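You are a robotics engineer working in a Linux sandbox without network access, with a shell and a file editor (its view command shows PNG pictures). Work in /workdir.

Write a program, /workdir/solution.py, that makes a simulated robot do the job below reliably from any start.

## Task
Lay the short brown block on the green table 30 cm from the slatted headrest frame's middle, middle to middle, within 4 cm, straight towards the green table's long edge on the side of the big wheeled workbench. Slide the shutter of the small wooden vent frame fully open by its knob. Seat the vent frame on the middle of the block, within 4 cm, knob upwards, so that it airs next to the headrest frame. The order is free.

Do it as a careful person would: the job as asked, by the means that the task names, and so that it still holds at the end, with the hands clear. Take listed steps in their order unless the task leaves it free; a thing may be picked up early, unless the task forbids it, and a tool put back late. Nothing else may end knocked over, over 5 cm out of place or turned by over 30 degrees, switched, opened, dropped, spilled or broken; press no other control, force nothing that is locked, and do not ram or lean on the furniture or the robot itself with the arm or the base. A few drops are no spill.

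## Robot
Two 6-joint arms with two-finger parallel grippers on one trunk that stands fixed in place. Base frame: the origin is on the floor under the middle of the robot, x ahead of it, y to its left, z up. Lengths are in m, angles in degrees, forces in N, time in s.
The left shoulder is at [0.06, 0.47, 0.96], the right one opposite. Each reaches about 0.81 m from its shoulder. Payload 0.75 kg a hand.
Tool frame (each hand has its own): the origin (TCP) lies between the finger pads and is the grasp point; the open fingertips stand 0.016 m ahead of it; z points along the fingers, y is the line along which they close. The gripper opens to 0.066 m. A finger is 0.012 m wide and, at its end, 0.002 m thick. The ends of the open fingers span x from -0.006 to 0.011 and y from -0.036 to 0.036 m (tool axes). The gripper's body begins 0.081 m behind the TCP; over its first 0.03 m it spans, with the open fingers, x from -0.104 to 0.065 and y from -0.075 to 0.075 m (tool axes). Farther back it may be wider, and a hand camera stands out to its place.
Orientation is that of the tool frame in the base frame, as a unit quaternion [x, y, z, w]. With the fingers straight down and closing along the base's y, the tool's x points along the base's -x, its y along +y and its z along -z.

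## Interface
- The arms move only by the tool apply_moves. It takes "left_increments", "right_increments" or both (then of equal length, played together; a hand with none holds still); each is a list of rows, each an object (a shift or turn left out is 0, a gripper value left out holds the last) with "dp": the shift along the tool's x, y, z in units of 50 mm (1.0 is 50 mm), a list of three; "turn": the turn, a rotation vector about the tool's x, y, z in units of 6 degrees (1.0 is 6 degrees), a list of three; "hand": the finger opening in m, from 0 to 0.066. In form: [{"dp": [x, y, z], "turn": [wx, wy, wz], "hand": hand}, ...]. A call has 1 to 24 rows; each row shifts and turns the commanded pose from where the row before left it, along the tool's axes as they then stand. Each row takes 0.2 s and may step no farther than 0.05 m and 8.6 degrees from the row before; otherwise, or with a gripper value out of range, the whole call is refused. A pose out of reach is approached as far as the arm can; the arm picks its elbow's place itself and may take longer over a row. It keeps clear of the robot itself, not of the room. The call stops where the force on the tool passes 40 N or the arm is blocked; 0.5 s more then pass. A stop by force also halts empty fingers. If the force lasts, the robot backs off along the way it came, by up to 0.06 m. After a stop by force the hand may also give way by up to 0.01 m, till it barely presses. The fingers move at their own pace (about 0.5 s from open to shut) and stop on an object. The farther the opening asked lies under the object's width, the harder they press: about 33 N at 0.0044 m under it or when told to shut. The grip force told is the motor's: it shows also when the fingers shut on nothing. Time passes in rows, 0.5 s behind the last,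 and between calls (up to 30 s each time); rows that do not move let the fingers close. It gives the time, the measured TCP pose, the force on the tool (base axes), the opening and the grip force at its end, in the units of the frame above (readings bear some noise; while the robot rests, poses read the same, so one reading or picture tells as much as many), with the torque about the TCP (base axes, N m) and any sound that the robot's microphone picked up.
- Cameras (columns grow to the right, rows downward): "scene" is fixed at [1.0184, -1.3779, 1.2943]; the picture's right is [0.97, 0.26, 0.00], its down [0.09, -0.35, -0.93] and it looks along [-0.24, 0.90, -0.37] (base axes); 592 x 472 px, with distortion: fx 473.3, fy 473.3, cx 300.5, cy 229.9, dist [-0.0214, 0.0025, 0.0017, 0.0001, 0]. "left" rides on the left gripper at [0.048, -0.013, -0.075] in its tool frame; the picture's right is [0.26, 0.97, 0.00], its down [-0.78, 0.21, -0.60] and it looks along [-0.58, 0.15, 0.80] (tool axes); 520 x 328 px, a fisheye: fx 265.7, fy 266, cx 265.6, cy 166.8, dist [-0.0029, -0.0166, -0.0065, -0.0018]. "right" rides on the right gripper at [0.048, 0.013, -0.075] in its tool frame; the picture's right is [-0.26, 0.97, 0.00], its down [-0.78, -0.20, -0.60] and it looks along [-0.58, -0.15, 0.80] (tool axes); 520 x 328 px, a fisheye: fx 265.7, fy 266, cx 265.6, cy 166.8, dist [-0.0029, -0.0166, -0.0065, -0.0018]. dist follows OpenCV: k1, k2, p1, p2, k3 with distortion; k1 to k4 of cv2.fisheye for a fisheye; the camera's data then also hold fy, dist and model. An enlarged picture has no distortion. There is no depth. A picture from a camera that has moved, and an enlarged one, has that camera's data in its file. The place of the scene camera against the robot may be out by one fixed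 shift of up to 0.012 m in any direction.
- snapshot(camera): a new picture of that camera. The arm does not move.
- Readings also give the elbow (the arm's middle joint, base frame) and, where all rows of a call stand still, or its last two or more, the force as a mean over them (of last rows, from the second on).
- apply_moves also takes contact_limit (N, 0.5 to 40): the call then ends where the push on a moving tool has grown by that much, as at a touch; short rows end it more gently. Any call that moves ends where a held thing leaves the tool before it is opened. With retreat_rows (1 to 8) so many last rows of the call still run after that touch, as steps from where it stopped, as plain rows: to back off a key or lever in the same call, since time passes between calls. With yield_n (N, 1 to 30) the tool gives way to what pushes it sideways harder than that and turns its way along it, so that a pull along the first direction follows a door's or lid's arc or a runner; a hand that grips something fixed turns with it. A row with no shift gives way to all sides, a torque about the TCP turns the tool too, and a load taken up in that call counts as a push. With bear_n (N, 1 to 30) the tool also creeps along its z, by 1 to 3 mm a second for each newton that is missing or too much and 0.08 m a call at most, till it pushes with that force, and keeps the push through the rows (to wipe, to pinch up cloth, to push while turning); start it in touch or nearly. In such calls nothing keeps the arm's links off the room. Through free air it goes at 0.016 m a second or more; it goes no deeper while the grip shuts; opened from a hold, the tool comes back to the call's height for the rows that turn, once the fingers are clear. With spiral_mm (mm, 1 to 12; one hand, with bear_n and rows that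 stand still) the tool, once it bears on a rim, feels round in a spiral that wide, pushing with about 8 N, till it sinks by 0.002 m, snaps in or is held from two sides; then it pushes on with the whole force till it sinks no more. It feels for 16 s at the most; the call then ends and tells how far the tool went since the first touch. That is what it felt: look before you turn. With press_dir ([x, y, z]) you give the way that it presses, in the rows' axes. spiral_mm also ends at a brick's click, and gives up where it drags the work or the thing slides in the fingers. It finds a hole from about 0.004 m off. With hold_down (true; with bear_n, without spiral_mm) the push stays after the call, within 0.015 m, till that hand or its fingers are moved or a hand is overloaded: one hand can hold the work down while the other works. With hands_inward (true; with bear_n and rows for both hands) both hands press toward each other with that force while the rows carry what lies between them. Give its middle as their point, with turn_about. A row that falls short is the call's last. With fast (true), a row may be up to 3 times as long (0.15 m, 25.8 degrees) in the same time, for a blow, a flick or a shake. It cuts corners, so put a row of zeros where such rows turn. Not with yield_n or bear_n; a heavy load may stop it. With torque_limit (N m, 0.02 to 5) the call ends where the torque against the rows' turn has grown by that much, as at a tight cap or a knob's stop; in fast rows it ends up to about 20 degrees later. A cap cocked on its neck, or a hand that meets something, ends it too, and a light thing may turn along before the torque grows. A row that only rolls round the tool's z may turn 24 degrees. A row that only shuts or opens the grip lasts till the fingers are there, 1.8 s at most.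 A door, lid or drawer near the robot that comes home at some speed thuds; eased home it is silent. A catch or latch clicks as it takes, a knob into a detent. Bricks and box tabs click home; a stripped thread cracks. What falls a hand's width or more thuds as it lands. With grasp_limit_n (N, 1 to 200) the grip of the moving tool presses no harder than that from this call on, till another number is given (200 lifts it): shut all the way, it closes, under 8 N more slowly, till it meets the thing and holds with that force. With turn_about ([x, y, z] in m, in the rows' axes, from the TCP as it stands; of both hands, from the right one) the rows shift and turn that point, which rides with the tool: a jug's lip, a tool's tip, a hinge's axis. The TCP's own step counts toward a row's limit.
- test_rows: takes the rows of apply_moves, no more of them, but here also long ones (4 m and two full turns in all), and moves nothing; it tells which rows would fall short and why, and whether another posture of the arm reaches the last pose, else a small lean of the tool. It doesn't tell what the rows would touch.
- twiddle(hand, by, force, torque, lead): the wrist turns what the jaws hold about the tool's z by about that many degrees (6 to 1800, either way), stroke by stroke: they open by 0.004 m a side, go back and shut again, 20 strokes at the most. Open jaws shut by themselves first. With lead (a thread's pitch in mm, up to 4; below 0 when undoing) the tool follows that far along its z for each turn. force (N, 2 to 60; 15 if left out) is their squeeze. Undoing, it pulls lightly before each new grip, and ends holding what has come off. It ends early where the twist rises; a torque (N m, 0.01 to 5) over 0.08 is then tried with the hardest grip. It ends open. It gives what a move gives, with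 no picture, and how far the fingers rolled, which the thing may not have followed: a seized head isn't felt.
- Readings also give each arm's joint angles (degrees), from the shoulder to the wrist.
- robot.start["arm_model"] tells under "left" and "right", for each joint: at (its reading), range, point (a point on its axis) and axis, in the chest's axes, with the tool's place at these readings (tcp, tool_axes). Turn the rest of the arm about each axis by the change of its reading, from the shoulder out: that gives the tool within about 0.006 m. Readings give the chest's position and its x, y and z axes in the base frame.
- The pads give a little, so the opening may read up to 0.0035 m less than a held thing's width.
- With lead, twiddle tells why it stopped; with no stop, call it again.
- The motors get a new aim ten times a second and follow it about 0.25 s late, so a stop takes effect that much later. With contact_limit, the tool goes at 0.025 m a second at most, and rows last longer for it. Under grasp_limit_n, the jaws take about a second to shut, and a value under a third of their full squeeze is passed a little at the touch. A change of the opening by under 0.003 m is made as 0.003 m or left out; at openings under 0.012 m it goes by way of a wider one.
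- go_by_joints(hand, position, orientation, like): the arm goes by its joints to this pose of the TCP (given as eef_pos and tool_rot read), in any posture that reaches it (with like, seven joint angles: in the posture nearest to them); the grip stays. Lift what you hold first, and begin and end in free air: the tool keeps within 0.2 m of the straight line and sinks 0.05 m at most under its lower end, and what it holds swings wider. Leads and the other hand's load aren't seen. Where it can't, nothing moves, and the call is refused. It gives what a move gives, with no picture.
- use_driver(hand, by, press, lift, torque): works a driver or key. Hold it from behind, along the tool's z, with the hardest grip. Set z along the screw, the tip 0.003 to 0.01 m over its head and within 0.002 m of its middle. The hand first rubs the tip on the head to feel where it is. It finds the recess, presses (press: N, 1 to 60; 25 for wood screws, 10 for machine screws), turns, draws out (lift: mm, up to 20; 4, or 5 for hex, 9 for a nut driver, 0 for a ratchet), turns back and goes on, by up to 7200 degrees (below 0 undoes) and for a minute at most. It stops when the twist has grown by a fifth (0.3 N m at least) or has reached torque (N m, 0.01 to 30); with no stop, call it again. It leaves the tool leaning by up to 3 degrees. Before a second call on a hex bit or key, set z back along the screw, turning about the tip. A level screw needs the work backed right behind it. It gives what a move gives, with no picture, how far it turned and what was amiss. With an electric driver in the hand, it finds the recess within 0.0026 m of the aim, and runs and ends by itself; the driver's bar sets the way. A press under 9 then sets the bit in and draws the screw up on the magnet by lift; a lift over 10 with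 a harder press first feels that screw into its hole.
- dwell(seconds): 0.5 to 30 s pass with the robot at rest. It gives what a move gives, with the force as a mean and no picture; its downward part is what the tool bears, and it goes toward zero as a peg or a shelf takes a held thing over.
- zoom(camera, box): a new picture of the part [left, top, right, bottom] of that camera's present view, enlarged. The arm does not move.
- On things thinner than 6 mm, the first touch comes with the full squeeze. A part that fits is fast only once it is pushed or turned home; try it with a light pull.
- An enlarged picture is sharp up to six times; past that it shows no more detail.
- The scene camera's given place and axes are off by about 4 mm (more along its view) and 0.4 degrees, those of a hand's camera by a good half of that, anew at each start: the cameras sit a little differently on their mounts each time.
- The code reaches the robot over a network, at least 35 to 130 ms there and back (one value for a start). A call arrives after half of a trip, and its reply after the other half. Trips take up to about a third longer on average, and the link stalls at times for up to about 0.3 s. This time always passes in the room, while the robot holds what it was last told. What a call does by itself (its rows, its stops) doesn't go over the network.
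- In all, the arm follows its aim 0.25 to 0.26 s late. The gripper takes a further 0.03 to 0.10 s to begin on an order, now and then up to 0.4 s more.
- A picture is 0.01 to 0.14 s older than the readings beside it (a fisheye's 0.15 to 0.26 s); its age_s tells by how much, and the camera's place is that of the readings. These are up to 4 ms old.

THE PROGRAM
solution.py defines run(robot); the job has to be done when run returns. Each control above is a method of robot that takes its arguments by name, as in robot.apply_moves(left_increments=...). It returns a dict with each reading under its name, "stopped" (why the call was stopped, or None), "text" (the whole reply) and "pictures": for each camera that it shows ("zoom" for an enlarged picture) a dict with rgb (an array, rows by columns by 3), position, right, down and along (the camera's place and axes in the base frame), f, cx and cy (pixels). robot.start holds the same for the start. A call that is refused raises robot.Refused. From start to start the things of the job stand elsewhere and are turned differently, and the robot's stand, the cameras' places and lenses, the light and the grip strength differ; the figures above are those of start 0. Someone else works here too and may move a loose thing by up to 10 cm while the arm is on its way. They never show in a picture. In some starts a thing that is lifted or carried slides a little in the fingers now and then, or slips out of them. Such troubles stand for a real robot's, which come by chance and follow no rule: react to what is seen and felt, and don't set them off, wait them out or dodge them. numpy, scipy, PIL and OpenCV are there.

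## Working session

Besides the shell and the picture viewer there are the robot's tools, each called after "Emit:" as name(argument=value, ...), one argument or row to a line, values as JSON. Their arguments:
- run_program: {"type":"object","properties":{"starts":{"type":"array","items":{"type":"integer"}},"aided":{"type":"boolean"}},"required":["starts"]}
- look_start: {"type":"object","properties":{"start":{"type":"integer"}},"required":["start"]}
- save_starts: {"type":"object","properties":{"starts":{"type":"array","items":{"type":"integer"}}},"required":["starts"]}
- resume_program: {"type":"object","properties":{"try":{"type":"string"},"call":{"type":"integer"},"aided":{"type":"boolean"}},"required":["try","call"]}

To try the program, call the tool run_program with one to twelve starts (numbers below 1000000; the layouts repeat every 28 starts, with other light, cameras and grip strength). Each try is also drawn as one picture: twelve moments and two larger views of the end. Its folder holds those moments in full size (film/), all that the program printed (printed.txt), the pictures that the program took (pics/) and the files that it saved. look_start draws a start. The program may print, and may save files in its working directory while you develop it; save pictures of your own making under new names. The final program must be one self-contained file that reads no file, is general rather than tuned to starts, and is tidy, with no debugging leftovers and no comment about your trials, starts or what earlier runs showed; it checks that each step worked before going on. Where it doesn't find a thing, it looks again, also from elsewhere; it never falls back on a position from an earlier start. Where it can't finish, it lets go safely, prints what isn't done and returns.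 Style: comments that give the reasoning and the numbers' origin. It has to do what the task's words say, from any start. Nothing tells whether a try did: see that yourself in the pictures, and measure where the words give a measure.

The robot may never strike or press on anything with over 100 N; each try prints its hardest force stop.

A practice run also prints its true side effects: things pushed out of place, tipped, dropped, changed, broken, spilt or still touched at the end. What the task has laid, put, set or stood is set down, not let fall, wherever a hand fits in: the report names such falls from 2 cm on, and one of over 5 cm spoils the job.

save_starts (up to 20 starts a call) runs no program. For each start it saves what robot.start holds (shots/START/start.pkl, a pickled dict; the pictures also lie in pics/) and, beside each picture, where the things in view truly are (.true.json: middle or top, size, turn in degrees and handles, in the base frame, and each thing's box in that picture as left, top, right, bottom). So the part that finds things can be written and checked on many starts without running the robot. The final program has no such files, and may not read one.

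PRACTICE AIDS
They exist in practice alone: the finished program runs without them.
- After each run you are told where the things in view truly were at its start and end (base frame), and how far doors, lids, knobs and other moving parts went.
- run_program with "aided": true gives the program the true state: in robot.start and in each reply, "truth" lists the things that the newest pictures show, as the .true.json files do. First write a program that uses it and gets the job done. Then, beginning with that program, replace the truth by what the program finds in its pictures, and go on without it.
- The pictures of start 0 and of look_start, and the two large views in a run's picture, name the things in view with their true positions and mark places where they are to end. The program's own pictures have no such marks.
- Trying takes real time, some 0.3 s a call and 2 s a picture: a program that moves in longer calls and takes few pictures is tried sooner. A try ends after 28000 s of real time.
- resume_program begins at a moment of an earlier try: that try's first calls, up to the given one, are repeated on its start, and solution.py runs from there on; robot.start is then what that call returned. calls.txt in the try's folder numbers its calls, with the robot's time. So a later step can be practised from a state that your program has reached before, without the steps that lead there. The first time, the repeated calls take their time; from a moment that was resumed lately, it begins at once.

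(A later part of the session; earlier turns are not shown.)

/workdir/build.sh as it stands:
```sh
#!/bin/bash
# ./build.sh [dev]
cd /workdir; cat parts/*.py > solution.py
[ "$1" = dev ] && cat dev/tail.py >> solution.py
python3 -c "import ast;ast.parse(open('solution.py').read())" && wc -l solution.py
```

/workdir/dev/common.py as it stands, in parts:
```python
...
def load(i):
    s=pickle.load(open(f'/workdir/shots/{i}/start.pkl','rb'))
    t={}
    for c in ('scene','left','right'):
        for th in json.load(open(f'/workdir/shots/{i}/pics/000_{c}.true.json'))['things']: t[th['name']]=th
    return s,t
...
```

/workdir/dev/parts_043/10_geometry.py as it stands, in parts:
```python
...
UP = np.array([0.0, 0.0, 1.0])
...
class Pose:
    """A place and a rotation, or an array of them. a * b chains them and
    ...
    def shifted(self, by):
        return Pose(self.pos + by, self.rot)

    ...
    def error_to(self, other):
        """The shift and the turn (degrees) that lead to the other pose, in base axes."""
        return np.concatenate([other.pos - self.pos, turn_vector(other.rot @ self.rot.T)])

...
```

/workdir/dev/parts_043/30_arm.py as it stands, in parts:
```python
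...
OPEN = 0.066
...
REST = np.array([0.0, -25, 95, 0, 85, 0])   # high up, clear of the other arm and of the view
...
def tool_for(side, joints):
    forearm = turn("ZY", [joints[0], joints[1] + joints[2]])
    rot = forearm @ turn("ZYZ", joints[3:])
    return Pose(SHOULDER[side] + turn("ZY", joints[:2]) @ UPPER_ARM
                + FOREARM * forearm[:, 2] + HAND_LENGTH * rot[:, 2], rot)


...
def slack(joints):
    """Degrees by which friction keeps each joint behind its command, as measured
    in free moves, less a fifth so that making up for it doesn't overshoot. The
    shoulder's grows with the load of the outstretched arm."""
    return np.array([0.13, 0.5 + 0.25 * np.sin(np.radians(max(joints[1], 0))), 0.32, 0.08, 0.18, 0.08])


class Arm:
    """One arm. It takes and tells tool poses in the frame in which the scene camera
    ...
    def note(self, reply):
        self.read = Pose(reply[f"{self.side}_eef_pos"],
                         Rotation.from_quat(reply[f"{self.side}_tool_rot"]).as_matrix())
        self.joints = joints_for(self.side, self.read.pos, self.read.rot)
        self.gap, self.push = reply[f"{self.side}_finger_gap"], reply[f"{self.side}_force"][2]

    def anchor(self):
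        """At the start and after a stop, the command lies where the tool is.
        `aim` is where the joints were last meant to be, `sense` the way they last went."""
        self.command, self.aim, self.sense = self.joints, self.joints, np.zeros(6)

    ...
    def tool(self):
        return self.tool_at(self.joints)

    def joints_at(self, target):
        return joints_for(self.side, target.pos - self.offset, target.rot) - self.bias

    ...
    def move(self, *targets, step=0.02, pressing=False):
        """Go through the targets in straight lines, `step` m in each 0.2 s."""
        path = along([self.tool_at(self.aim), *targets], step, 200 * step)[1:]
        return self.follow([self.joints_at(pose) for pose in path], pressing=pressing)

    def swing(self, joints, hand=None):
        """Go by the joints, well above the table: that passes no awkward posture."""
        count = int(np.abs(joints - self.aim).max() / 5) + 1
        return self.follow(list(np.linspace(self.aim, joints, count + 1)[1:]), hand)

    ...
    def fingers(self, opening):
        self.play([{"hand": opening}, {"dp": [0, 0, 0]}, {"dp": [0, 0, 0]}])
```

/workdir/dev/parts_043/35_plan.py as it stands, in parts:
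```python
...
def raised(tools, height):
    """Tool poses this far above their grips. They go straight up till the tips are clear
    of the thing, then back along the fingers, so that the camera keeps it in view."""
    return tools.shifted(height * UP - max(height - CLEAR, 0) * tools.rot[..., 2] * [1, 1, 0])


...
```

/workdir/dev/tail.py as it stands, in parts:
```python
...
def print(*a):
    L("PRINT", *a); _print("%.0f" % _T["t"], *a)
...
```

View /workdir/runs/045_start392/film.png

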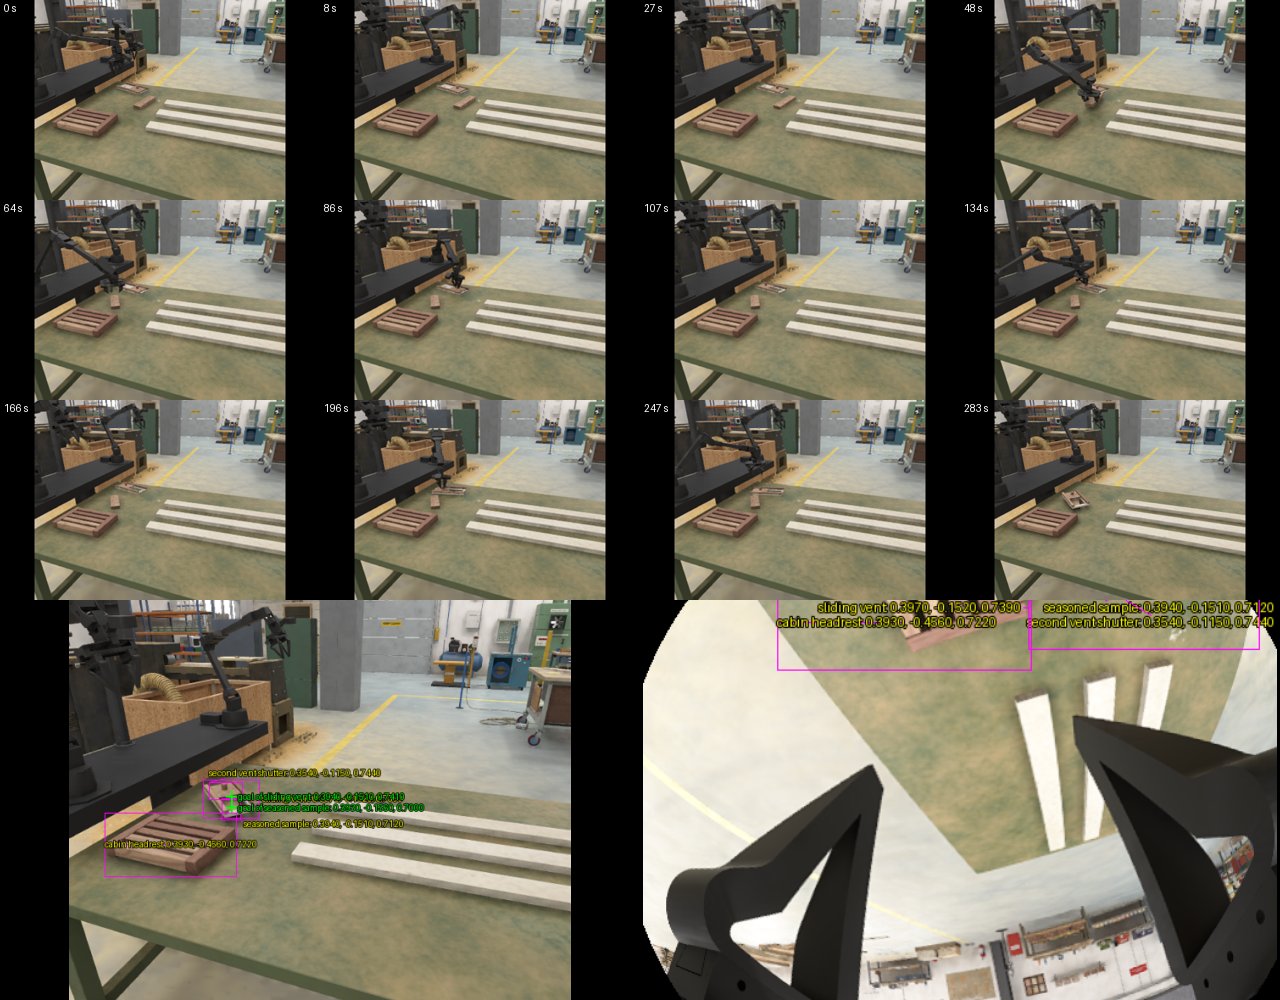

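```bash
cd /workdir; cat dev/tail.py; ls dev; cat runs/045_start392/printed.txt; ./build.sh dev
```

```text
# ======== DEV TAIL ========
import time as _time, pickle as _pickle, traceback as _tb
np.set_printoptions(precision=4, suppress=True, linewidth=220)
_run, _LOG, _PICS, _T = run, [], [], {"t": 0, "truth": {}}
_print = print
def L(*a): _LOG.append("%6.1f " % _T["t"] + " ".join(str(x) for x in a))
def print(*a):
    L("PRINT", *a); _print("%.0f" % _T["t"], *a)
_NM = {'seasoned sample': 'block', 'sliding vent': 'vent', 'cabin headrest': 'headrest'}
class _Proxy:
    def __init__(s, r):
        s.r, s.start, s.Refused = r, r.start, r.Refused; s.note(r.start); s.n = 0
    def note(s, rep):
        _T["t"] = rep.get("t", _T["t"])
        for x in rep.get("truth") or []:
            if x["name"] in _NM and "centre" in x: _T["truth"][_NM[x["name"]]] = x
            if x["name"] == "second vent shutter": _T["slide"] = x.get("now")
    def __getattr__(s, name):
        def call(**kw):
            rep = getattr(s.r, name)(**kw); s.note(rep); s.n += 1; _T["n"] = s.n
            if name == "apply_moves":
                side = "left" if "left_increments" in kw else "right"
                extra = [l for l in rep["text"].split("\n") if l and not l.startswith(("left", "right", "chest", "t:", "stops so far"))]
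                L("   #%d" % s.n, side[0], len(kw[side + "_increments"]), "rows", rep[side + "_eef_pos"], "F", rep[side + "_force"], "gap", rep[side + "_finger_gap"], "grip", rep[side + "_finger_force"], rep["stopped"] or "", extra or "")
            else:
                L("   #%d" % s.n, name, kw)
            return rep
        return call
def _tr(name):
    x = _T["truth"].get(name)
    return "" if not x else "TRUE %s yaw %s tilt %s %s" % (x["centre"], x.get("yaw"), x.get("tilt"), _T.get("slide") if name == "vent" else "")
def _th(t):
    return "None" if t is None else "%s %s yaw %.1f tilt %.1f slide %.4f sup %.2f shown %.2f" % (t.name, t.pose.pos, t.pose.yaw, t.pose.tilt, t.slide, t.support, t.shown)
def _wrap(cls, name, after):
    f = getattr(cls, name)
    def g(self, *a, **k):
        out = f(self, *a, **k); after(self, out, *a, **k); return out
    setattr(cls, name, g)
def _draw(view, thing, tag):
    im = np.ascontiguousarray(np.clip(view.rgb, 0, 255).astype(np.uint8)[:, :, ::-1])
    for u in view.project(thing.pose(outline(thing, view.camera.pos)[0])):
        if abs(u).max() < 3000: cv2.circle(im, (int(u[0] * 16), int(u[1] * 16)), 12, (0, 0, 255), -1, cv2.LINE_AA, 4)
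    cv2.putText(im, "%s %.2f %.2f" % (tag, thing.support, thing.shown), (5, 18), 0, 0.55, (255, 0, 255), 2)
    _PICS.append((tag, cv2.imencode(".jpg", im)[1]))
_cv = convincing
def convincing(seen):
    out = _cv(seen)
    if not out: L("  unconvincing", _th(seen))
    return out
_en = examine_near
def examine_near(view, expected, *a, **k):
    t = _en(view, expected, *a, **k); L("  near", _th(t)); _draw(view, t, "#%d" % _T["n"]); return t
_wrap(Sight, "scene_fit", lambda s, out, name: L("scene_fit", name, _th(out), _tr(name)))
_wrap(Sight, "hand_fit", lambda s, out, name: (L("hand_fit", name, _th(out), _tr(name)), _print("hand_fit", name, out is not None)))
_wrap(Sight, "meet", lambda s, out, arm, thing, *a, **k: L("meet", out, "bias", arm.bias.round(1), "offset", (arm.offset * 1e3).round(1), "tool in thing", (thing.pose.inverse()(arm.tool.pos) * 1e3).round(1), _tr(thing.name)))
_wrap(Arm, "settle", lambda s, out, target, *a: L("settle", out, "err", ((s.tool.pos - target.pos) * 1e3).round(1), turn_vector(s.tool.rot @ target.rot.T).round(1), "q", s.joints.round(0)))
_wrap(Job, "held_pose", lambda s, out, arm, thing, held: L("held", "same" if out is held else "", (out.pos * 1e3).round(1), "->", _th(thing.at(arm.tool * out)), _tr(thing.name)))
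_wrap(Arm, "bear_down", lambda s, out, start, *a: L("bear_down depth %.0f" % (out * 1e3), "z - start %.1f" % ((s.tool.pos[2] - start.pos[2]) * 1e3), "push", s.push))
_wrap(Job, "note_table", lambda s, out: _print("goal", s.goal, "table %.1f boards %.1f" % (s.table.yaw, s.sight.boards.yaw)))
def _desc(self, th, plan):
    tools = plan.tool(stacked(plan.route)); g = th.pose.inverse() * tools[0]
    L('PLAN %s tilt %.0f at %s yaw %.0f via %d dyaw %.0f to %s q %s' % (plan.arm.side[0], np.degrees(np.arcsin(-g.rot[2, 0])), (g.pos * 1e3).round(), bearing(-g.rot[:, 0]), len(plan.route) - 2, wrap(plan.route[-1].yaw - plan.route[0].yaw), plan.route[-1].pos, plan.arm.joints_at(tools)[[0, -1]].round(0).tolist()))
_ap = Job.approach
def _approach(self, th, plan):
    _desc(self, th, plan); return _ap(self, th, plan)
Job.approach = _approach
def run(robot):
    t0 = _time.process_time()
    try:
        _run(_Proxy(robot))
    except Exception:
        L(_tb.format_exc()); _print(_tb.format_exc()[-900:])
    finally:
        _print("calls", _T.get("n"), "cpu %.0f" % (_time.process_time() - t0))
        open("dev.log", "w").write("\n".join(_LOG) + "\n")
        _pickle.dump(_PICS, open("fits.pkl", "wb"))
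a.txt
a0.txt
after.txt
area.png
b.txt
b0.txt
b343.png
before.txt
bset.py
cams.py
check.py
col.py
collect_old.py
common.py
ed.py
exlib.py
exp_margin.py
fault_corner.py
fault_drop.py
fault_moved.py
fault_short.py
few.png
fing.py
fits.py
goals.py
kin.py
lag.py
lag2.py
lg.sh
lib.py
mont.py
mont2.py
moved_block.pkl
moved_vent.pkl
ortho.py
parts_013
parts_017
parts_025
parts_026
parts_030
parts_040
parts_043
r1.txt
sim.sh
solution_026.py
solution_040.py
solution_043.py
summ.py
t1.py
t10.py
t11.py
t12.py
t13.py
t14.py
t15.py
t16.py
t17.py
t18.py
t19.py
t2.py
t20.py
t21.py
t22.py
t23.pkl
t23.py
t24.py
t25.py
t26.py
t27.py
t28.py
t29.py
t3.py
t30.py
t31.py
t4.py
t5.py
t6.py
t7.py
t8.py
t9.py
tail.py
toolerr.pkl
top.png
v1.py
v2.py
v3.py
v4.py
v5.py
ventfit.py
Carrying the block with the right hand.
Opening the shutter with the left hand.
Carrying the vent with the right hand.
Trouble: the vent is taken back and set down.
Carrying the vent with the right hand.
Trouble: the hand can't get over the vent.
Carrying the vent with the left hand.
Opening the shutter with the left hand.
Carrying the vent with the right hand.
The job is done.
1594 solution.py
```

Emit:
run_program(
  starts=[392,393],
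  aided=true,
)

```text
start 392: the program ran to its end; ended at 195 s after 150 calls; force stops 0; side effects: none; picture: runs/046_start392/film.png
truly, at the start (base frame, m): seasoned sample middle [0.603, -0.086, 0.712], turned -101.0 degrees; green steel table top [0.874, -0.225, 0.7], turned 180.0 degrees; second vent shutter middle [0.443, 0.12, 0.719], slid to 0.0 (shut 0.0, open 0.115); sliding vent middle [0.387, 0.137, 0.714], turned 164.0 degrees; cabin headrest middle [0.393, -0.456, 0.722], turned 180.0 degrees
truly, at the end (base frame, m): seasoned sample middle [0.397, -0.151, 0.712], turned -56.0 degrees; green steel table top [0.874, -0.225, 0.7], turned 180.0 degrees; second vent shutter middle [0.382, -0.098, 0.744], slid to 0.115 (shut 0.0, open 0.115); sliding vent middle [0.4, -0.152, 0.739], turned 108.0 degrees
truly, parts that move: second vent shutter slides from 0 (shut) to 115 (open) mm: 0 at the start, 0 to 115 on the way, 115 at the end
goal [ 0.3791 -0.1511  0.7   ] table 0.4 boards 2.0
26 Carrying the block with the right hand.
70 Opening the shutter with the left hand.
108 Carrying the vent with the left hand.
152 Carrying the vent with the right hand.
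195 The job is done.
calls 150 cpu 25

start 393: the program ran to its end; ended at 184 s after 148 calls; force stops 0; side effects: none; picture: runs/046_start393/film.png
truly, at the start (base frame, m): seasoned sample middle [0.593, -0.101, 0.712], turned 117.0 degrees; green steel table top [0.874, -0.225, 0.7], turned 180.0 degrees; second vent shutter middle [0.467, 0.104, 0.719], slid to 0.0 (shut 0.0, open 0.115); sliding vent middle [0.41, 0.114, 0.714], turned 170.0 degrees; cabin headrest middle [0.487, -0.427, 0.722], turned 180.0 degrees
truly, at the end (base frame, m): seasoned sample middle [0.489, -0.127, 0.712], turned 129.0 degrees; green steel table top [0.874, -0.225, 0.7], turned 180.0 degrees; second vent shutter middle [0.455, -0.083, 0.744], slid to 0.115 (shut 0.0, open 0.115); sliding vent middle [0.49, -0.128, 0.739], turned 128.0 degrees
truly, parts that move: second vent shutter slides from 0 (shut) to 115 (open) mm: 0 at the start, 0 to 115 on the way, 115 at the end
goal [ 0.4738 -0.1182  0.7   ] table -0.0 boards 1.0
28 Dragging the block with the right hand.
37 Trouble: the block is not where it was seen.
45 Dragging the block with the right hand.
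74 Carrying the block with the right hand.
108 Opening the shutter with the left hand.
141 Carrying the vent with the right hand.
184 The job is done.
calls 148 cpu 24
```

```bash
cd /workdir/runs/045_start392; sed -n 76,122p calls.txt | tr '\n' ';'; echo; ls film; python3 - <<'E'
import json,cv2,numpy as np
for n in ['100_right','102_right','104_right','106_right','112_right','137_right']:
    j=json.load(open(f'pics/{n}.json')); print(n,{k:(np.round(v,3).tolist() if isinstance(v,list) else v) for k,v in j.items() if k in('position','along','right','t')})
ims=[cv2.imread(f'pics/{n}.png') for n in ['100_right','104_right','106_right','112_right','137_right']]
ims.append(cv2.resize(cv2.imread('pics/132_zoom.png'),ims[0].shape[1::-1]))
cv2.imwrite('/workdir/view/s392.png',np.vstack([np.hstack(ims[:3]),np.hstack(ims[3:])]))
E
```

```text
76 107.2 s apply_moves;77 108.0 s apply_moves;78 108.0 s zoom;79 108.2 s zoom;80 108.3 s zoom;81 114.1 s apply_moves;82 115.2 s apply_moves;83 115.3 s snapshot;84 116.7 s apply_moves;85 116.7 s snapshot;86 118.0 s apply_moves;87 118.0 s snapshot;88 119.1 s apply_moves;89 119.1 s snapshot;90 120.6 s apply_moves;91 122.3 s apply_moves;92 123.7 s apply_moves;93 124.9 s apply_moves;94 124.9 s snapshot;95 126.2 s apply_moves;96 127.1 s apply_moves;97 127.9 s apply_moves;98 129.0 s apply_moves;99 130.4 s apply_moves;100 131.4 s apply_moves;101 132.3 s apply_moves;102 133.3 s apply_moves;103 134.2 s apply_moves;104 135.2 s apply_moves;105 136.6 s apply_moves;106 138.1 s apply_moves;107 139.9 s apply_moves;108 145.2 s apply_moves;109 146.2 s apply_moves;110 146.3 s zoom;111 146.4 s zoom;112 146.5 s zoom;113 152.7 s apply_moves;114 153.9 s apply_moves;115 153.9 s snapshot;116 155.4 s apply_moves;117 157.0 s apply_moves;118 158.9 s apply_moves;119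 160.5 s apply_moves;120 165.9 s apply_moves;121 166.8 s apply_moves;122 166.9 s zoom;
00_0s.png
01_8s.png
02_27s.png
03_48s.png
04_64s.png
05_86s.png
06_107s.png
07_134s.png
08_166s.png
09_196s.png
10_247s.png
11_283s.png
100_right {'position': [0.247, 0.058, 0.896], 'right': [-0.897, 0.437, 0.067], 'along': [0.376, 0.835, -0.402]}
102_right {'position': [0.272, 0.071, 0.844], 'right': [-0.886, 0.454, 0.092], 'along': [0.386, 0.835, -0.392]}
104_right {'position': [0.276, 0.082, 0.823], 'right': [-0.886, 0.454, 0.089], 'along': [0.386, 0.832, -0.399]}
106_right {'position': [0.276, 0.087, 0.814], 'right': [-0.887, 0.453, 0.09], 'along': [0.386, 0.834, -0.395]}
112_right {'position': [0.267, 0.087, 0.788], 'right': [-0.885, 0.456, 0.092], 'along': [0.386, 0.829, -0.405]}
137_right {'position': [0.236, 0.064, 0.905], 'right': [-0.908, 0.413, 0.065], 'along': [0.36, 0.852, -0.379]}
```

View /workdir/view/s392.png

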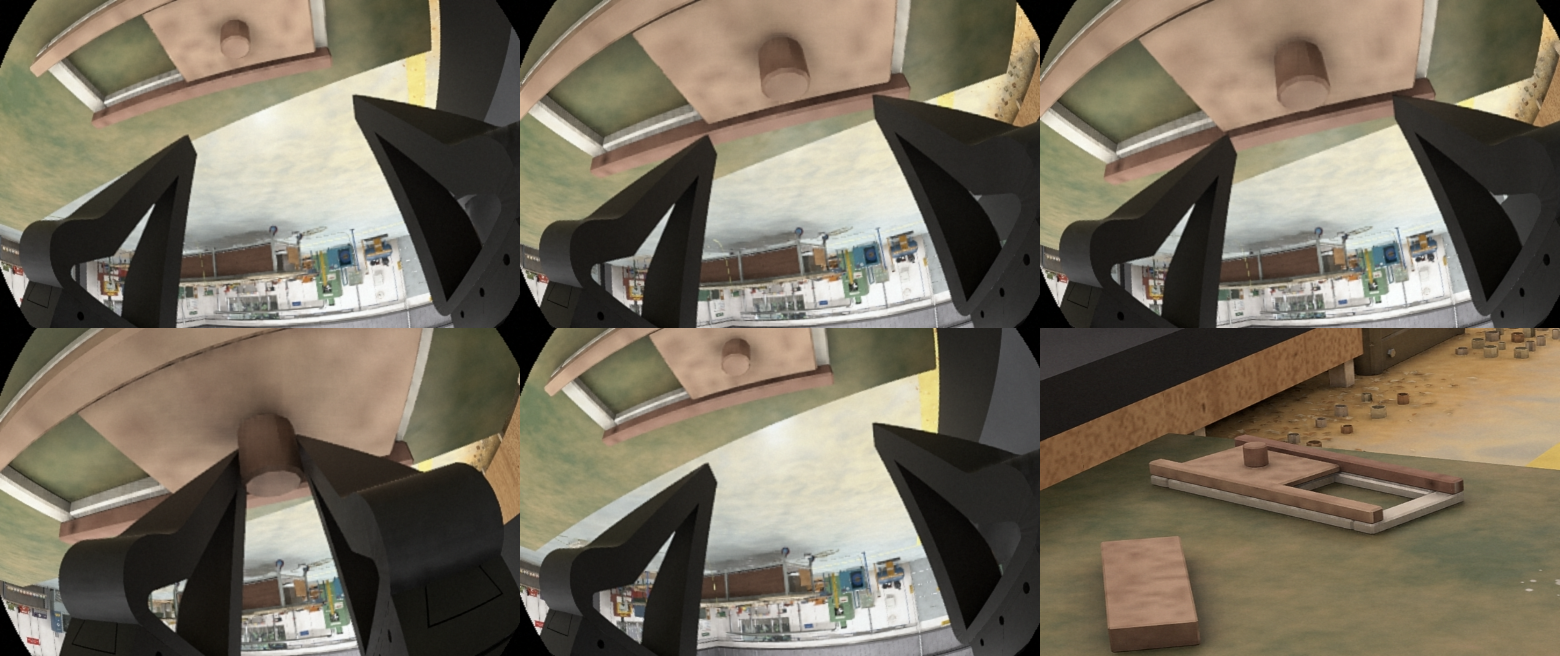

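```bash
cd /workdir; cat > solution.py <<'E'
def run(robot):
    s = robot.start
    print(s.get("stopped"))
    print("\n".join(l for l in s["text"].split("\n") if not l.startswith(("left", "chest"))))
E
```

```text
(no output)
```

Emit:
resume_program(
  try="runs/045_start392",
  call=95,
)

```text
start 392: the program ran to its end; ended at 126 s after 0 calls; force stops 0; side effects: vent slide is still touched; picture: runs/047_start392/film.png
truly, at the start (base frame, m): seasoned sample middle [0.603, -0.086, 0.712], turned -101.0 degrees; green steel table top [0.874, -0.225, 0.7], turned 180.0 degrees; second vent shutter middle [0.443, 0.12, 0.719], slid to 0.0 (shut 0.0, open 0.115); sliding vent middle [0.387, 0.137, 0.714], turned 164.0 degrees; cabin headrest middle [0.393, -0.456, 0.722], turned 180.0 degrees
truly, at the end (base frame, m): seasoned sample middle [0.394, -0.151, 0.712], turned -56.0 degrees; green steel table top [0.874, -0.225, 0.7], turned 180.0 degrees; second vent shutter middle [0.306, 0.156, 0.726], slid to 0.115 (shut 0.0, open 0.115); sliding vent middle [0.36, 0.14, 0.721], turned 163.0 degrees
truly, parts that move: second vent shutter slides from 0 (shut) to 115 (open) mm: 0 at the start, 0 to 115 on the way, 115 at the end
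None
t: 126.2
right_eef_pos: [0.3003, 0.1608, 0.7535]
right_tool_rot: [-0.597, 0.762, 0.142, 0.208]
right_force: [-1.9, -4.0, -9.8]
right_wrist_torque: [0.35, -0.07, 0.01]
right_finger_gap: 0.0208
right_finger_force: 30.9
right_joint angles: [68.6, 64.9, 0.0, 45.6, 2.7, 40.5, -9.2]
right_elbow: [0.1678, -0.1929, 1.0332]
right joints allow a turn about the tool's z of: [180.0, -160.0]
```

Emit:
resume_program(
  try="runs/045_start392",
  call=97,
)

```text
start 392: the program ran to its end; ended at 128 s after 0 calls; force stops 1, the hardest at 40 N; side effects: vent slide is still touched; picture: runs/048_start392/film.png
truly, at the start (base frame, m): seasoned sample middle [0.603, -0.086, 0.712], turned -101.0 degrees; green steel table top [0.874, -0.225, 0.7], turned 180.0 degrees; second vent shutter middle [0.443, 0.12, 0.719], slid to 0.0 (shut 0.0, open 0.115); sliding vent middle [0.387, 0.137, 0.714], turned 164.0 degrees; cabin headrest middle [0.393, -0.456, 0.722], turned 180.0 degrees
truly, at the end (base frame, m): seasoned sample middle [0.394, -0.151, 0.712], turned -56.0 degrees; green steel table top [0.874, -0.225, 0.7], turned 180.0 degrees; second vent shutter middle [0.306, 0.161, 0.737], slid to 0.115 (shut 0.0, open 0.115); sliding vent middle [0.361, 0.145, 0.732], turned 164.0 degrees
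truly, parts that move: second vent shutter slides from 0 (shut) to 115 (open) mm: 0 at the start, 0 to 115 on the way, 115 at the end
stopped in row 1 (right hand): the force on the tool passed its limit at 40 N (the readings are from after the stop); the commanded pose is now the measured one
t: 127.9
right_eef_pos: [0.301, 0.1655, 0.7642]
right_tool_rot: [-0.597, 0.76, 0.145, 0.211]
right_force: [-5.4, -11.7, 0.2]
right_wrist_torque: [0.3, -0.17, 0.02]
right_finger_gap: 0.0208
right_finger_force: 30.9
right_joint angles: [68.6, 64.8, 0.0, 43.9, 3.1, 41.8, -9.5]
right_elbow: [0.1678, -0.1939, 1.0342]
right joints allow a turn about the tool's z of: [180.0, -160.0]
stops so far: 1, the hardest at 40 N
stopped in row 1 (right hand): the force on the tool passed its limit at 40 N (the readings are from after the stop); the commanded pose is now the measured one
```

Emit:
resume_program(
  try="runs/045_start392",
  call=98,
)

```text
start 392: the program ran to its end; ended at 129 s after 0 calls; force stops 1, the hardest at 40 N; side effects: vent slide is still touched; picture: runs/049_start392/film.png
truly, at the start (base frame, m): seasoned sample middle [0.603, -0.086, 0.712], turned -101.0 degrees; green steel table top [0.874, -0.225, 0.7], turned 180.0 degrees; second vent shutter middle [0.443, 0.12, 0.719], slid to 0.0 (shut 0.0, open 0.115); sliding vent middle [0.387, 0.137, 0.714], turned 164.0 degrees; cabin headrest middle [0.393, -0.456, 0.722], turned 180.0 degrees
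truly, at the end (base frame, m): seasoned sample middle [0.394, -0.151, 0.712], turned -56.0 degrees; green steel table top [0.874, -0.225, 0.7], turned 180.0 degrees; second vent shutter middle [0.316, 0.159, 0.738], slid to 0.115 (shut 0.0, open 0.115); sliding vent middle [0.37, 0.143, 0.732], turned 164.0 degrees
truly, parts that move: second vent shutter slides from 0 (shut) to 115 (open) mm: 0 at the start, 0 to 115 on the way, 115 at the end
None
t: 129.0
right_eef_pos: [0.3103, 0.1632, 0.7648]
right_tool_rot: [-0.596, 0.759, 0.146, 0.215]
right_force: [6.8, 19.1, -2.1]
right_wrist_torque: [-0.35, 0.12, 0.03]
right_finger_gap: 0.0208
right_finger_force: 30.9
right_joint angles: [67.8, 64.8, 0.0, 44.0, 3.5, 41.3, -10.5]
right_elbow: [0.1718, -0.1949, 1.0342]
right joints allow a turn about the tool's z of: [180.0, -160.0]
stops so far: 1, the hardest at 40 N
```

Emit:
resume_program(
  try="runs/045_start392",
  call=116,
)

```text
start 392: the program ran to its end; ended at 155 s after 0 calls; force stops 1, the hardest at 40 N; side effects: none; picture: runs/050_start392/film.png
truly, at the start (base frame, m): seasoned sample middle [0.603, -0.086, 0.712], turned -101.0 degrees; green steel table top [0.874, -0.225, 0.7], turned 180.0 degrees; second vent shutter middle [0.443, 0.12, 0.719], slid to 0.0 (shut 0.0, open 0.115); sliding vent middle [0.387, 0.137, 0.714], turned 164.0 degrees; cabin headrest middle [0.393, -0.456, 0.722], turned 180.0 degrees
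truly, at the end (base frame, m): seasoned sample middle [0.394, -0.151, 0.712], turned -56.0 degrees; green steel table top [0.874, -0.225, 0.7], turned 180.0 degrees; second vent shutter middle [0.315, 0.159, 0.719], slid to 0.115 (shut 0.0, open 0.115); sliding vent middle [0.369, 0.144, 0.714], turned 164.0 degrees
truly, parts that move: second vent shutter slides from 0 (shut) to 115 (open) mm: 0 at the start, 0 to 115 on the way, 115 at the end
None
t: 155.4
right_eef_pos: [0.2741, 0.1623, 0.8156]
right_tool_rot: [-0.617, 0.74, 0.142, 0.229]
right_force: [-8.7, -25.9, 4.0]
right_wrist_torque: [-0.14, 0.04, -0.02]
right_finger_gap: 0.0657
right_finger_force: 0.0
right_joint angles: [71.2, 55.1, 0.0, 53.7, 0.4, 40.0, -8.8]
right_elbow: [0.1498, -0.2049, 1.0832]
right joints allow a turn about the tool's z of: [180.0, -160.0]
stops so far: 1, the hardest at 40 N
```

Emit:
resume_program(
  try="runs/045_start392",
  call=117,
)

```text
start 392: the program ran to its end; ended at 157 s after 0 calls; force stops 0; side effects: none; picture: runs/051_start392/film.png
truly, at the start (base frame, m): seasoned sample middle [0.603, -0.086, 0.712], turned -101.0 degrees; green steel table top [0.874, -0.225, 0.7], turned 180.0 degrees; second vent shutter middle [0.443, 0.12, 0.719], slid to 0.0 (shut 0.0, open 0.115); sliding vent middle [0.387, 0.137, 0.714], turned 164.0 degrees; cabin headrest middle [0.393, -0.456, 0.722], turned 180.0 degrees
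truly, at the end (base frame, m): seasoned sample middle [0.394, -0.151, 0.712], turned -56.0 degrees; green steel table top [0.874, -0.225, 0.7], turned 180.0 degrees; second vent shutter middle [0.315, 0.159, 0.719], slid to 0.115 (shut 0.0, open 0.115); sliding vent middle [0.369, 0.144, 0.714], turned 164.0 degrees
truly, parts that move: second vent shutter slides from 0 (shut) to 115 (open) mm: 0 at the start, 0 to 115 on the way, 115 at the end
None
t: 157.0
right_eef_pos: [0.2434, 0.1756, 0.8228]
right_tool_rot: [-0.632, 0.725, 0.136, 0.237]
right_force: [0.7, 0.5, -4.0]
right_wrist_torque: [0.15, 0.02, 0.02]
right_finger_gap: 0.0657
right_finger_force: 0.0
right_joint angles: [74.8, 55.1, 0.0, 52.3, -3.1, 41.0, -5.7]
right_elbow: [0.1338, -0.1999, 1.0832]
right joints allow a turn about the tool's z of: [180.0, -170.0]
stops so far: 1, the hardest at 40 N
```

```bash
cd /workdir; ./build.sh; md5sum solution.py
```

```text
1516 solution.py
2d107b9b8337d5eb444312ddad0b214f  solution.py
```

```bash
cd /workdir; ls parts; cat > dev/probe_stop.py <<'E'

np.set_printoptions(precision=2, suppress=True, linewidth=200)
def fit_mount(*a): return Pose()
def run(robot):
    robot.start.setdefault("pictures", {}); robot.start["pictures"].setdefault("right", None)
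    arm = Arm(robot, "right")
    def tell(tag, want=None):
        lead = arm.command - arm.aim - slack(arm.aim) * arm.sense
        e = tool_for("right", arm.command).error_to(arm.read)
        print(tag, "q", arm.joints, "lead", lead, "read-cmd mm", e[:3] * 1e3, "deg", e[3:], "" if want is None else "miss mm %s" % ((arm.read.pos - tool_for("right", want).pos) * 1e3))
    tell("start")
    here = arm.tool
    arm.move(here.shifted(-0.017 * UP), step=0.006, pressing=True); tell("down")
    arm.fingers(0.05); tool = arm.tool
    arm.move(tool.shifted(0.035 * UP), step=0.009); tell("up")
    arm.move(raised(tool, 0.1)); tell("raised")
    hover = arm.joints_at(raised(tool, 0.11))
    for k in range(2):
        print(arm.swing(REST, OPEN)); tell("rest", REST)
        print(arm.swing(hover, OPEN)); tell("hover", hover)
    print(arm.swing(REST, OPEN)); tell("rest", REST)
    rest = tool_for("right", REST)
    r = robot.go_by_joints(hand="right", position=rest.pos.tolist(), orientation=Rotation.from_matrix(rest.rot).as_quat().tolist())
    print([l for l in r["text"].split("\n") if not l.startswith(("left", "right", "chest"))])
    arm.note(r); arm.anchor(); arm.command = REST.copy(); tell("by joints", REST)
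    for k in range(1):
        print(arm.swing(hover, OPEN)); tell("hover", hover)
        print(arm.swing(REST, OPEN)); tell("rest", REST)
E
cat parts/*.py dev/probe_stop.py > solution.py
```

```text
00_head.py
10_geometry.py
20_vision.py
25_scene.py
30_arm.py
35_plan.py
40_sight.py
50_job.py
```

Emit:
resume_program(
  try="runs/045_start392",
  call=97,
)

```text
start 392: the program ran to its end; ended at 180 s after 19 calls; force stops 1, the hardest at 40 N; side effects: none; picture: runs/052_start392/film.png
truly, at the start (base frame, m): seasoned sample middle [0.603, -0.086, 0.712], turned -101.0 degrees; green steel table top [0.874, -0.225, 0.7], turned 180.0 degrees; second vent shutter middle [0.443, 0.12, 0.719], slid to 0.0 (shut 0.0, open 0.115); sliding vent middle [0.387, 0.137, 0.714], turned 164.0 degrees; cabin headrest middle [0.393, -0.456, 0.722], turned 180.0 degrees
truly, at the end (base frame, m): seasoned sample middle [0.394, -0.151, 0.712], turned -56.0 degrees; green steel table top [0.874, -0.225, 0.7], turned 180.0 degrees; second vent shutter middle [0.307, 0.161, 0.719], slid to 0.1149 (shut 0.0, open 0.115); sliding vent middle [0.361, 0.145, 0.714], turned 164.0 degrees
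truly, parts that move: second vent shutter slides from 0 (shut) to 115 (open) mm: 0 at the start, 0 to 115 on the way, 114.9 at the end
start q [68.65 64.62 44.12  2.98 41.68 -9.35] lead [0. 0. 0. 0. 0. 0.] read-cmd mm [0. 0. 0.] deg [ 0. -0.  0.] 
down q [68.63 66.51 43.68  3.08 40.23 -9.5 ] lead [ 0. -0. -0.  0.  0. -0.] read-cmd mm [0.48 0.24 6.21] deg [ 0.2  -0.11 -0.03] 
up q [68.62 63.78 43.68  2.71 43.51 -9.51] lead [ 0.   -1.1   0.55  0.04 -0.45  0.26] read-cmd mm [ -1.02  -2.31 -16.3 ] deg [-1.18  0.33  0.29] 
raised q [ 68.21  46.71  62.56   3.69  40.39 -10.24] lead [ 0.17 -0.5  -0.43 -0.6   0.24  0.74] read-cmd mm [ -1.08  -1.02 -13.25] deg [-0.73  0.45  0.33] 
True
rest q [ -3.62 -25.32  95.5    2.97  84.64  -2.53] lead [ 3.79 -0.18 -0.94 -3.57  0.6   3.27] read-cmd mm [ 4.23 -6.04 -5.99] deg [2.   0.39 0.63] miss mm [-0.82 -8.2  -0.79]
False
hover q [72.06 44.95 62.12 -0.5  41.94 -6.8 ] lead [ 3.79 -0.18 -0.94 -3.57  0.6   3.27] read-cmd mm [ 2.38 -0.42  9.26] deg [ 0.55 -0.34 -0.01] miss mm [-30.23  14.92  11.2 ]
True
rest q [ -0.09 -25.47  95.35  -0.12  84.35   0.13] lead [ 3.88  0.29 -1.29 -3.45  1.25  3.14] read-cmd mm [ 3.98 -6.71 -5.5 ] deg [ 1.89 -0.08  0.44] miss mm [-0.22 -0.9   1.11]
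False
hover q [72.09 44.89 62.64 -0.38 42.09 -6.76] lead [ 3.88  0.29 -1.29 -3.45  1.25  3.14] read-cmd mm [ 2.58 -2.12 10.18] deg [ 0.72 -0.32 -0.21] miss mm [-31.63  12.52   8.1 ]
True
rest q [  0.4  -24.64  94.59  -0.19  85.45   0.49] lead [ 3.48 -0.06 -0.88 -3.26  0.8   2.65] read-cmd mm [ 4.48 -5.31 -5.4 ] deg [1.96 0.31 0.33] miss mm [0.48 1.4  0.11]
['t: 167.0', 'stops so far: 1, the hardest at 40 N']
by joints q [  0.05 -24.63  94.83   0.04  85.31   0.29] lead [-0.05 -0.37  0.17 -0.04 -0.31 -0.29] read-cmd mm [ 0.68  0.4  -1.29] deg [ 0.16  0.51 -0.2 ] miss mm [ 0.68  0.4  -1.29]
True
hover q [ 68.26  46.18  63.86   3.22  41.43 -10.12] lead [ 0.03 -1.16 -0.48 -0.21 -0.38  0.04] read-cmd mm [ -1.07  -6.44 -11.57] deg [-1.65  0.82 -0.21] miss mm [ -1.33  -4.58 -13.1 ]
True
rest q [  0.17 -25.26  94.38  -0.16  85.11   0.03] lead [-0.14 -0.9   0.14 -0.05 -0.49  0.01] read-cmd mm [ 5.12  1.82 -4.64] deg [0.08 1.25 0.4 ] miss mm [-0.52  0.3   5.11]
```

```bash
cd /workdir; ./build.sh; cat $(ls -d runs/* | tail -1)/printed.txt
```

```text
1516 solution.py
start q [68.65 64.62 44.12  2.98 41.68 -9.35] lead [0. 0. 0. 0. 0. 0.] read-cmd mm [0. 0. 0.] deg [ 0. -0.  0.] 
down q [68.63 66.51 43.68  3.08 40.23 -9.5 ] lead [ 0. -0. -0.  0.  0. -0.] read-cmd mm [0.48 0.24 6.21] deg [ 0.2  -0.11 -0.03] 
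up q [68.62 63.78 43.68  2.71 43.51 -9.51] lead [ 0.   -1.1   0.55  0.04 -0.45  0.26] read-cmd mm [ -1.02  -2.31 -16.3 ] deg [-1.18  0.33  0.29] 
raised q [ 68.21  46.71  62.56   3.69  40.39 -10.24] lead [ 0.17 -0.5  -0.43 -0.6   0.24  0.74] read-cmd mm [ -1.08  -1.02 -13.25] deg [-0.73  0.45  0.33] 
True
rest q [ -3.62 -25.32  95.5    2.97  84.64  -2.53] lead [ 3.79 -0.18 -0.94 -3.57  0.6   3.27] read-cmd mm [ 4.23 -6.04 -5.99] deg [2.   0.39 0.63] miss mm [-0.82 -8.2  -0.79]
False
hover q [72.06 44.95 62.12 -0.5  41.94 -6.8 ] lead [ 3.79 -0.18 -0.94 -3.57  0.6   3.27] read-cmd mm [ 2.38 -0.42  9.26] deg [ 0.55 -0.34 -0.01] miss mm [-30.23  14.92  11.2 ]
True
rest q [ -0.09 -25.47  95.35  -0.12  84.35   0.13] lead [ 3.88  0.29 -1.29 -3.45  1.25  3.14] read-cmd mm [ 3.98 -6.71 -5.5 ] deg [ 1.89 -0.08  0.44] miss mm [-0.22 -0.9   1.11]
False
hover q [72.09 44.89 62.64 -0.38 42.09 -6.76] lead [ 3.88  0.29 -1.29 -3.45  1.25  3.14] read-cmd mm [ 2.58 -2.12 10.18] deg [ 0.72 -0.32 -0.21] miss mm [-31.63  12.52   8.1 ]
True
rest q [  0.4  -24.64  94.59  -0.19  85.45   0.49] lead [ 3.48 -0.06 -0.88 -3.26  0.8   2.65] read-cmd mm [ 4.48 -5.31 -5.4 ] deg [1.96 0.31 0.33] miss mm [0.48 1.4  0.11]
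['t: 167.0', 'stops so far: 1, the hardest at 40 N']
by joints q [  0.05 -24.63  94.83   0.04  85.31   0.29] lead [-0.05 -0.37  0.17 -0.04 -0.31 -0.29] read-cmd mm [ 0.68  0.4  -1.29] deg [ 0.16  0.51 -0.2 ] miss mm [ 0.68  0.4  -1.29]
True
hover q [ 68.26  46.18  63.86   3.22  41.43 -10.12] lead [ 0.03 -1.16 -0.48 -0.21 -0.38  0.04] read-cmd mm [ -1.07  -6.44 -11.57] deg [-1.65  0.82 -0.21] miss mm [ -1.33  -4.58 -13.1 ]
True
rest q [  0.17 -25.26  94.38  -0.16  85.11   0.03] lead [-0.14 -0.9   0.14 -0.05 -0.49  0.01] read-cmd mm [ 5.12  1.82 -4.64] deg [0.08 1.25 0.4 ] miss mm [-0.52  0.3   5.11]
```

```bash
cd /workdir; cat > dev/probe_start.py <<'E'

np.set_printoptions(precision=2, suppress=True, linewidth=200)
def run(robot):
    for side in ("left", "right"):
        arm = Arm(robot, side); q0 = arm.joints.copy()
        def tell(tag, want):
            lead = arm.command - arm.aim - slack(arm.aim) * arm.sense
            print(side, tag, "lead", lead, "miss mm %s" % ((arm.read.pos - tool_for(side, want).pos) * 1e3))
        hover = np.array([50 * (1 if side == "right" else -1), 35, 62, 0, 50, 0.0])
        arm.swing(REST, OPEN); tell("rest", REST)
        arm.swing(hover, OPEN); tell("hover", hover)
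        arm.swing(REST, OPEN); tell("rest", REST)
        rest = tool_for(side, REST)
        r = robot.go_by_joints(hand=side, position=rest.pos.tolist(), orientation=Rotation.from_matrix(rest.rot).as_quat().tolist(), like=np.insert(REST, 2, 0).tolist())
        arm.note(r); arm.anchor(); print("  by joints", r["stopped"], r[side + "_joint angles"])
        arm.swing(hover, OPEN); tell("  hover", hover)
        arm.swing(REST, OPEN); tell("  rest", REST)
E
cat parts/*.py dev/probe_start.py > solution.py; cd runs/045_start393; cat calls.txt | sed -n 15,75p | tr '\n' ';'; ls pics | grep png | tr '\n' ' '
```

```text
15 27.5 s apply_moves;16 27.6 s zoom;17 27.7 s zoom;18 27.8 s zoom;19 36.1 s apply_moves;20 36.2 s snapshot;21 37.6 s apply_moves;22 37.7 s snapshot;23 38.9 s apply_moves;24 39.0 s snapshot;25 40.0 s apply_moves;26 40.0 s snapshot;27 41.8 s apply_moves;28 43.6 s apply_moves;29 44.6 s apply_moves;30 45.5 s apply_moves;31 46.5 s apply_moves;32 49.8 s apply_moves;33 51.0 s apply_moves;34 52.5 s apply_moves;35 54.1 s apply_moves;36 57.3 s apply_moves;37 57.3 s zoom;38 57.4 s zoom;39 57.6 s zoom;40 63.0 s apply_moves;41 63.1 s snapshot;42 64.5 s apply_moves;43 64.5 s snapshot;44 65.8 s apply_moves;45 65.8 s snapshot;46 66.8 s apply_moves;47 67.8 s apply_moves;48 67.8 s snapshot;49 69.4 s apply_moves;50 70.4 s apply_moves;51 72.0 s apply_moves;52 73.5 s apply_moves;53 77.5 s apply_moves;54 77.5 s zoom;55 77.6 s zoom;56 77.8 s zoom;57 83.9 s apply_moves;58 84.0 s snapshot;59 85.4 s apply_moves;60 85.5 s snapshot;61 86.5 s apply_moves;62 86.5 s snapshot;63 87.6 s apply_moves;64 87.7 s snapshot;65 89.5 s apply_moves;66 90.9 s apply_moves;67 92.1 s apply_moves;68 92.3 s snapshot;69 93.5 s apply_moves;70 96.7 s apply_moves;71 96.9 s snapshot;72 98.3 s apply_moves;73 98.3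 s snapshot;74 99.4 s apply_moves;75 100.3 s apply_moves;000_left.png 000_right.png 000_scene.png 004_scene.png 005_zoom.png 006_scene.png 007_zoom.png 008_scene.png 009_zoom.png 010_scene.png 012_left.png 016_right.png 019_zoom.png 020_zoom.png 021_zoom.png 024_right.png 026_right.png 028_right.png 030_right.png 044_zoom.png 045_zoom.png 046_zoom.png 049_right.png 051_right.png 053_right.png 056_right.png 064_zoom.png 065_zoom.png 066_zoom.png 069_right.png 071_right.png 073_right.png 075_right.png 080_right.png 084_right.png 086_right.png 100_zoom.png 101_zoom.png 102_zoom.png 105_left.png 107_left.png 109_left.png 111_left.png 131_zoom.png 132_zoom.png 133_zoom.png 136_right.png 138_right.png 140_right.png 142_right.png 148_right.png 151_zoom.png 153_right.png 154_zoom.png 157_right.png 158_zoom.png 160_right.png 161_zoom.png 163_right.png 164_zoom.png 175_zoom.png 176_zoom.png 177_zoom.png 
```

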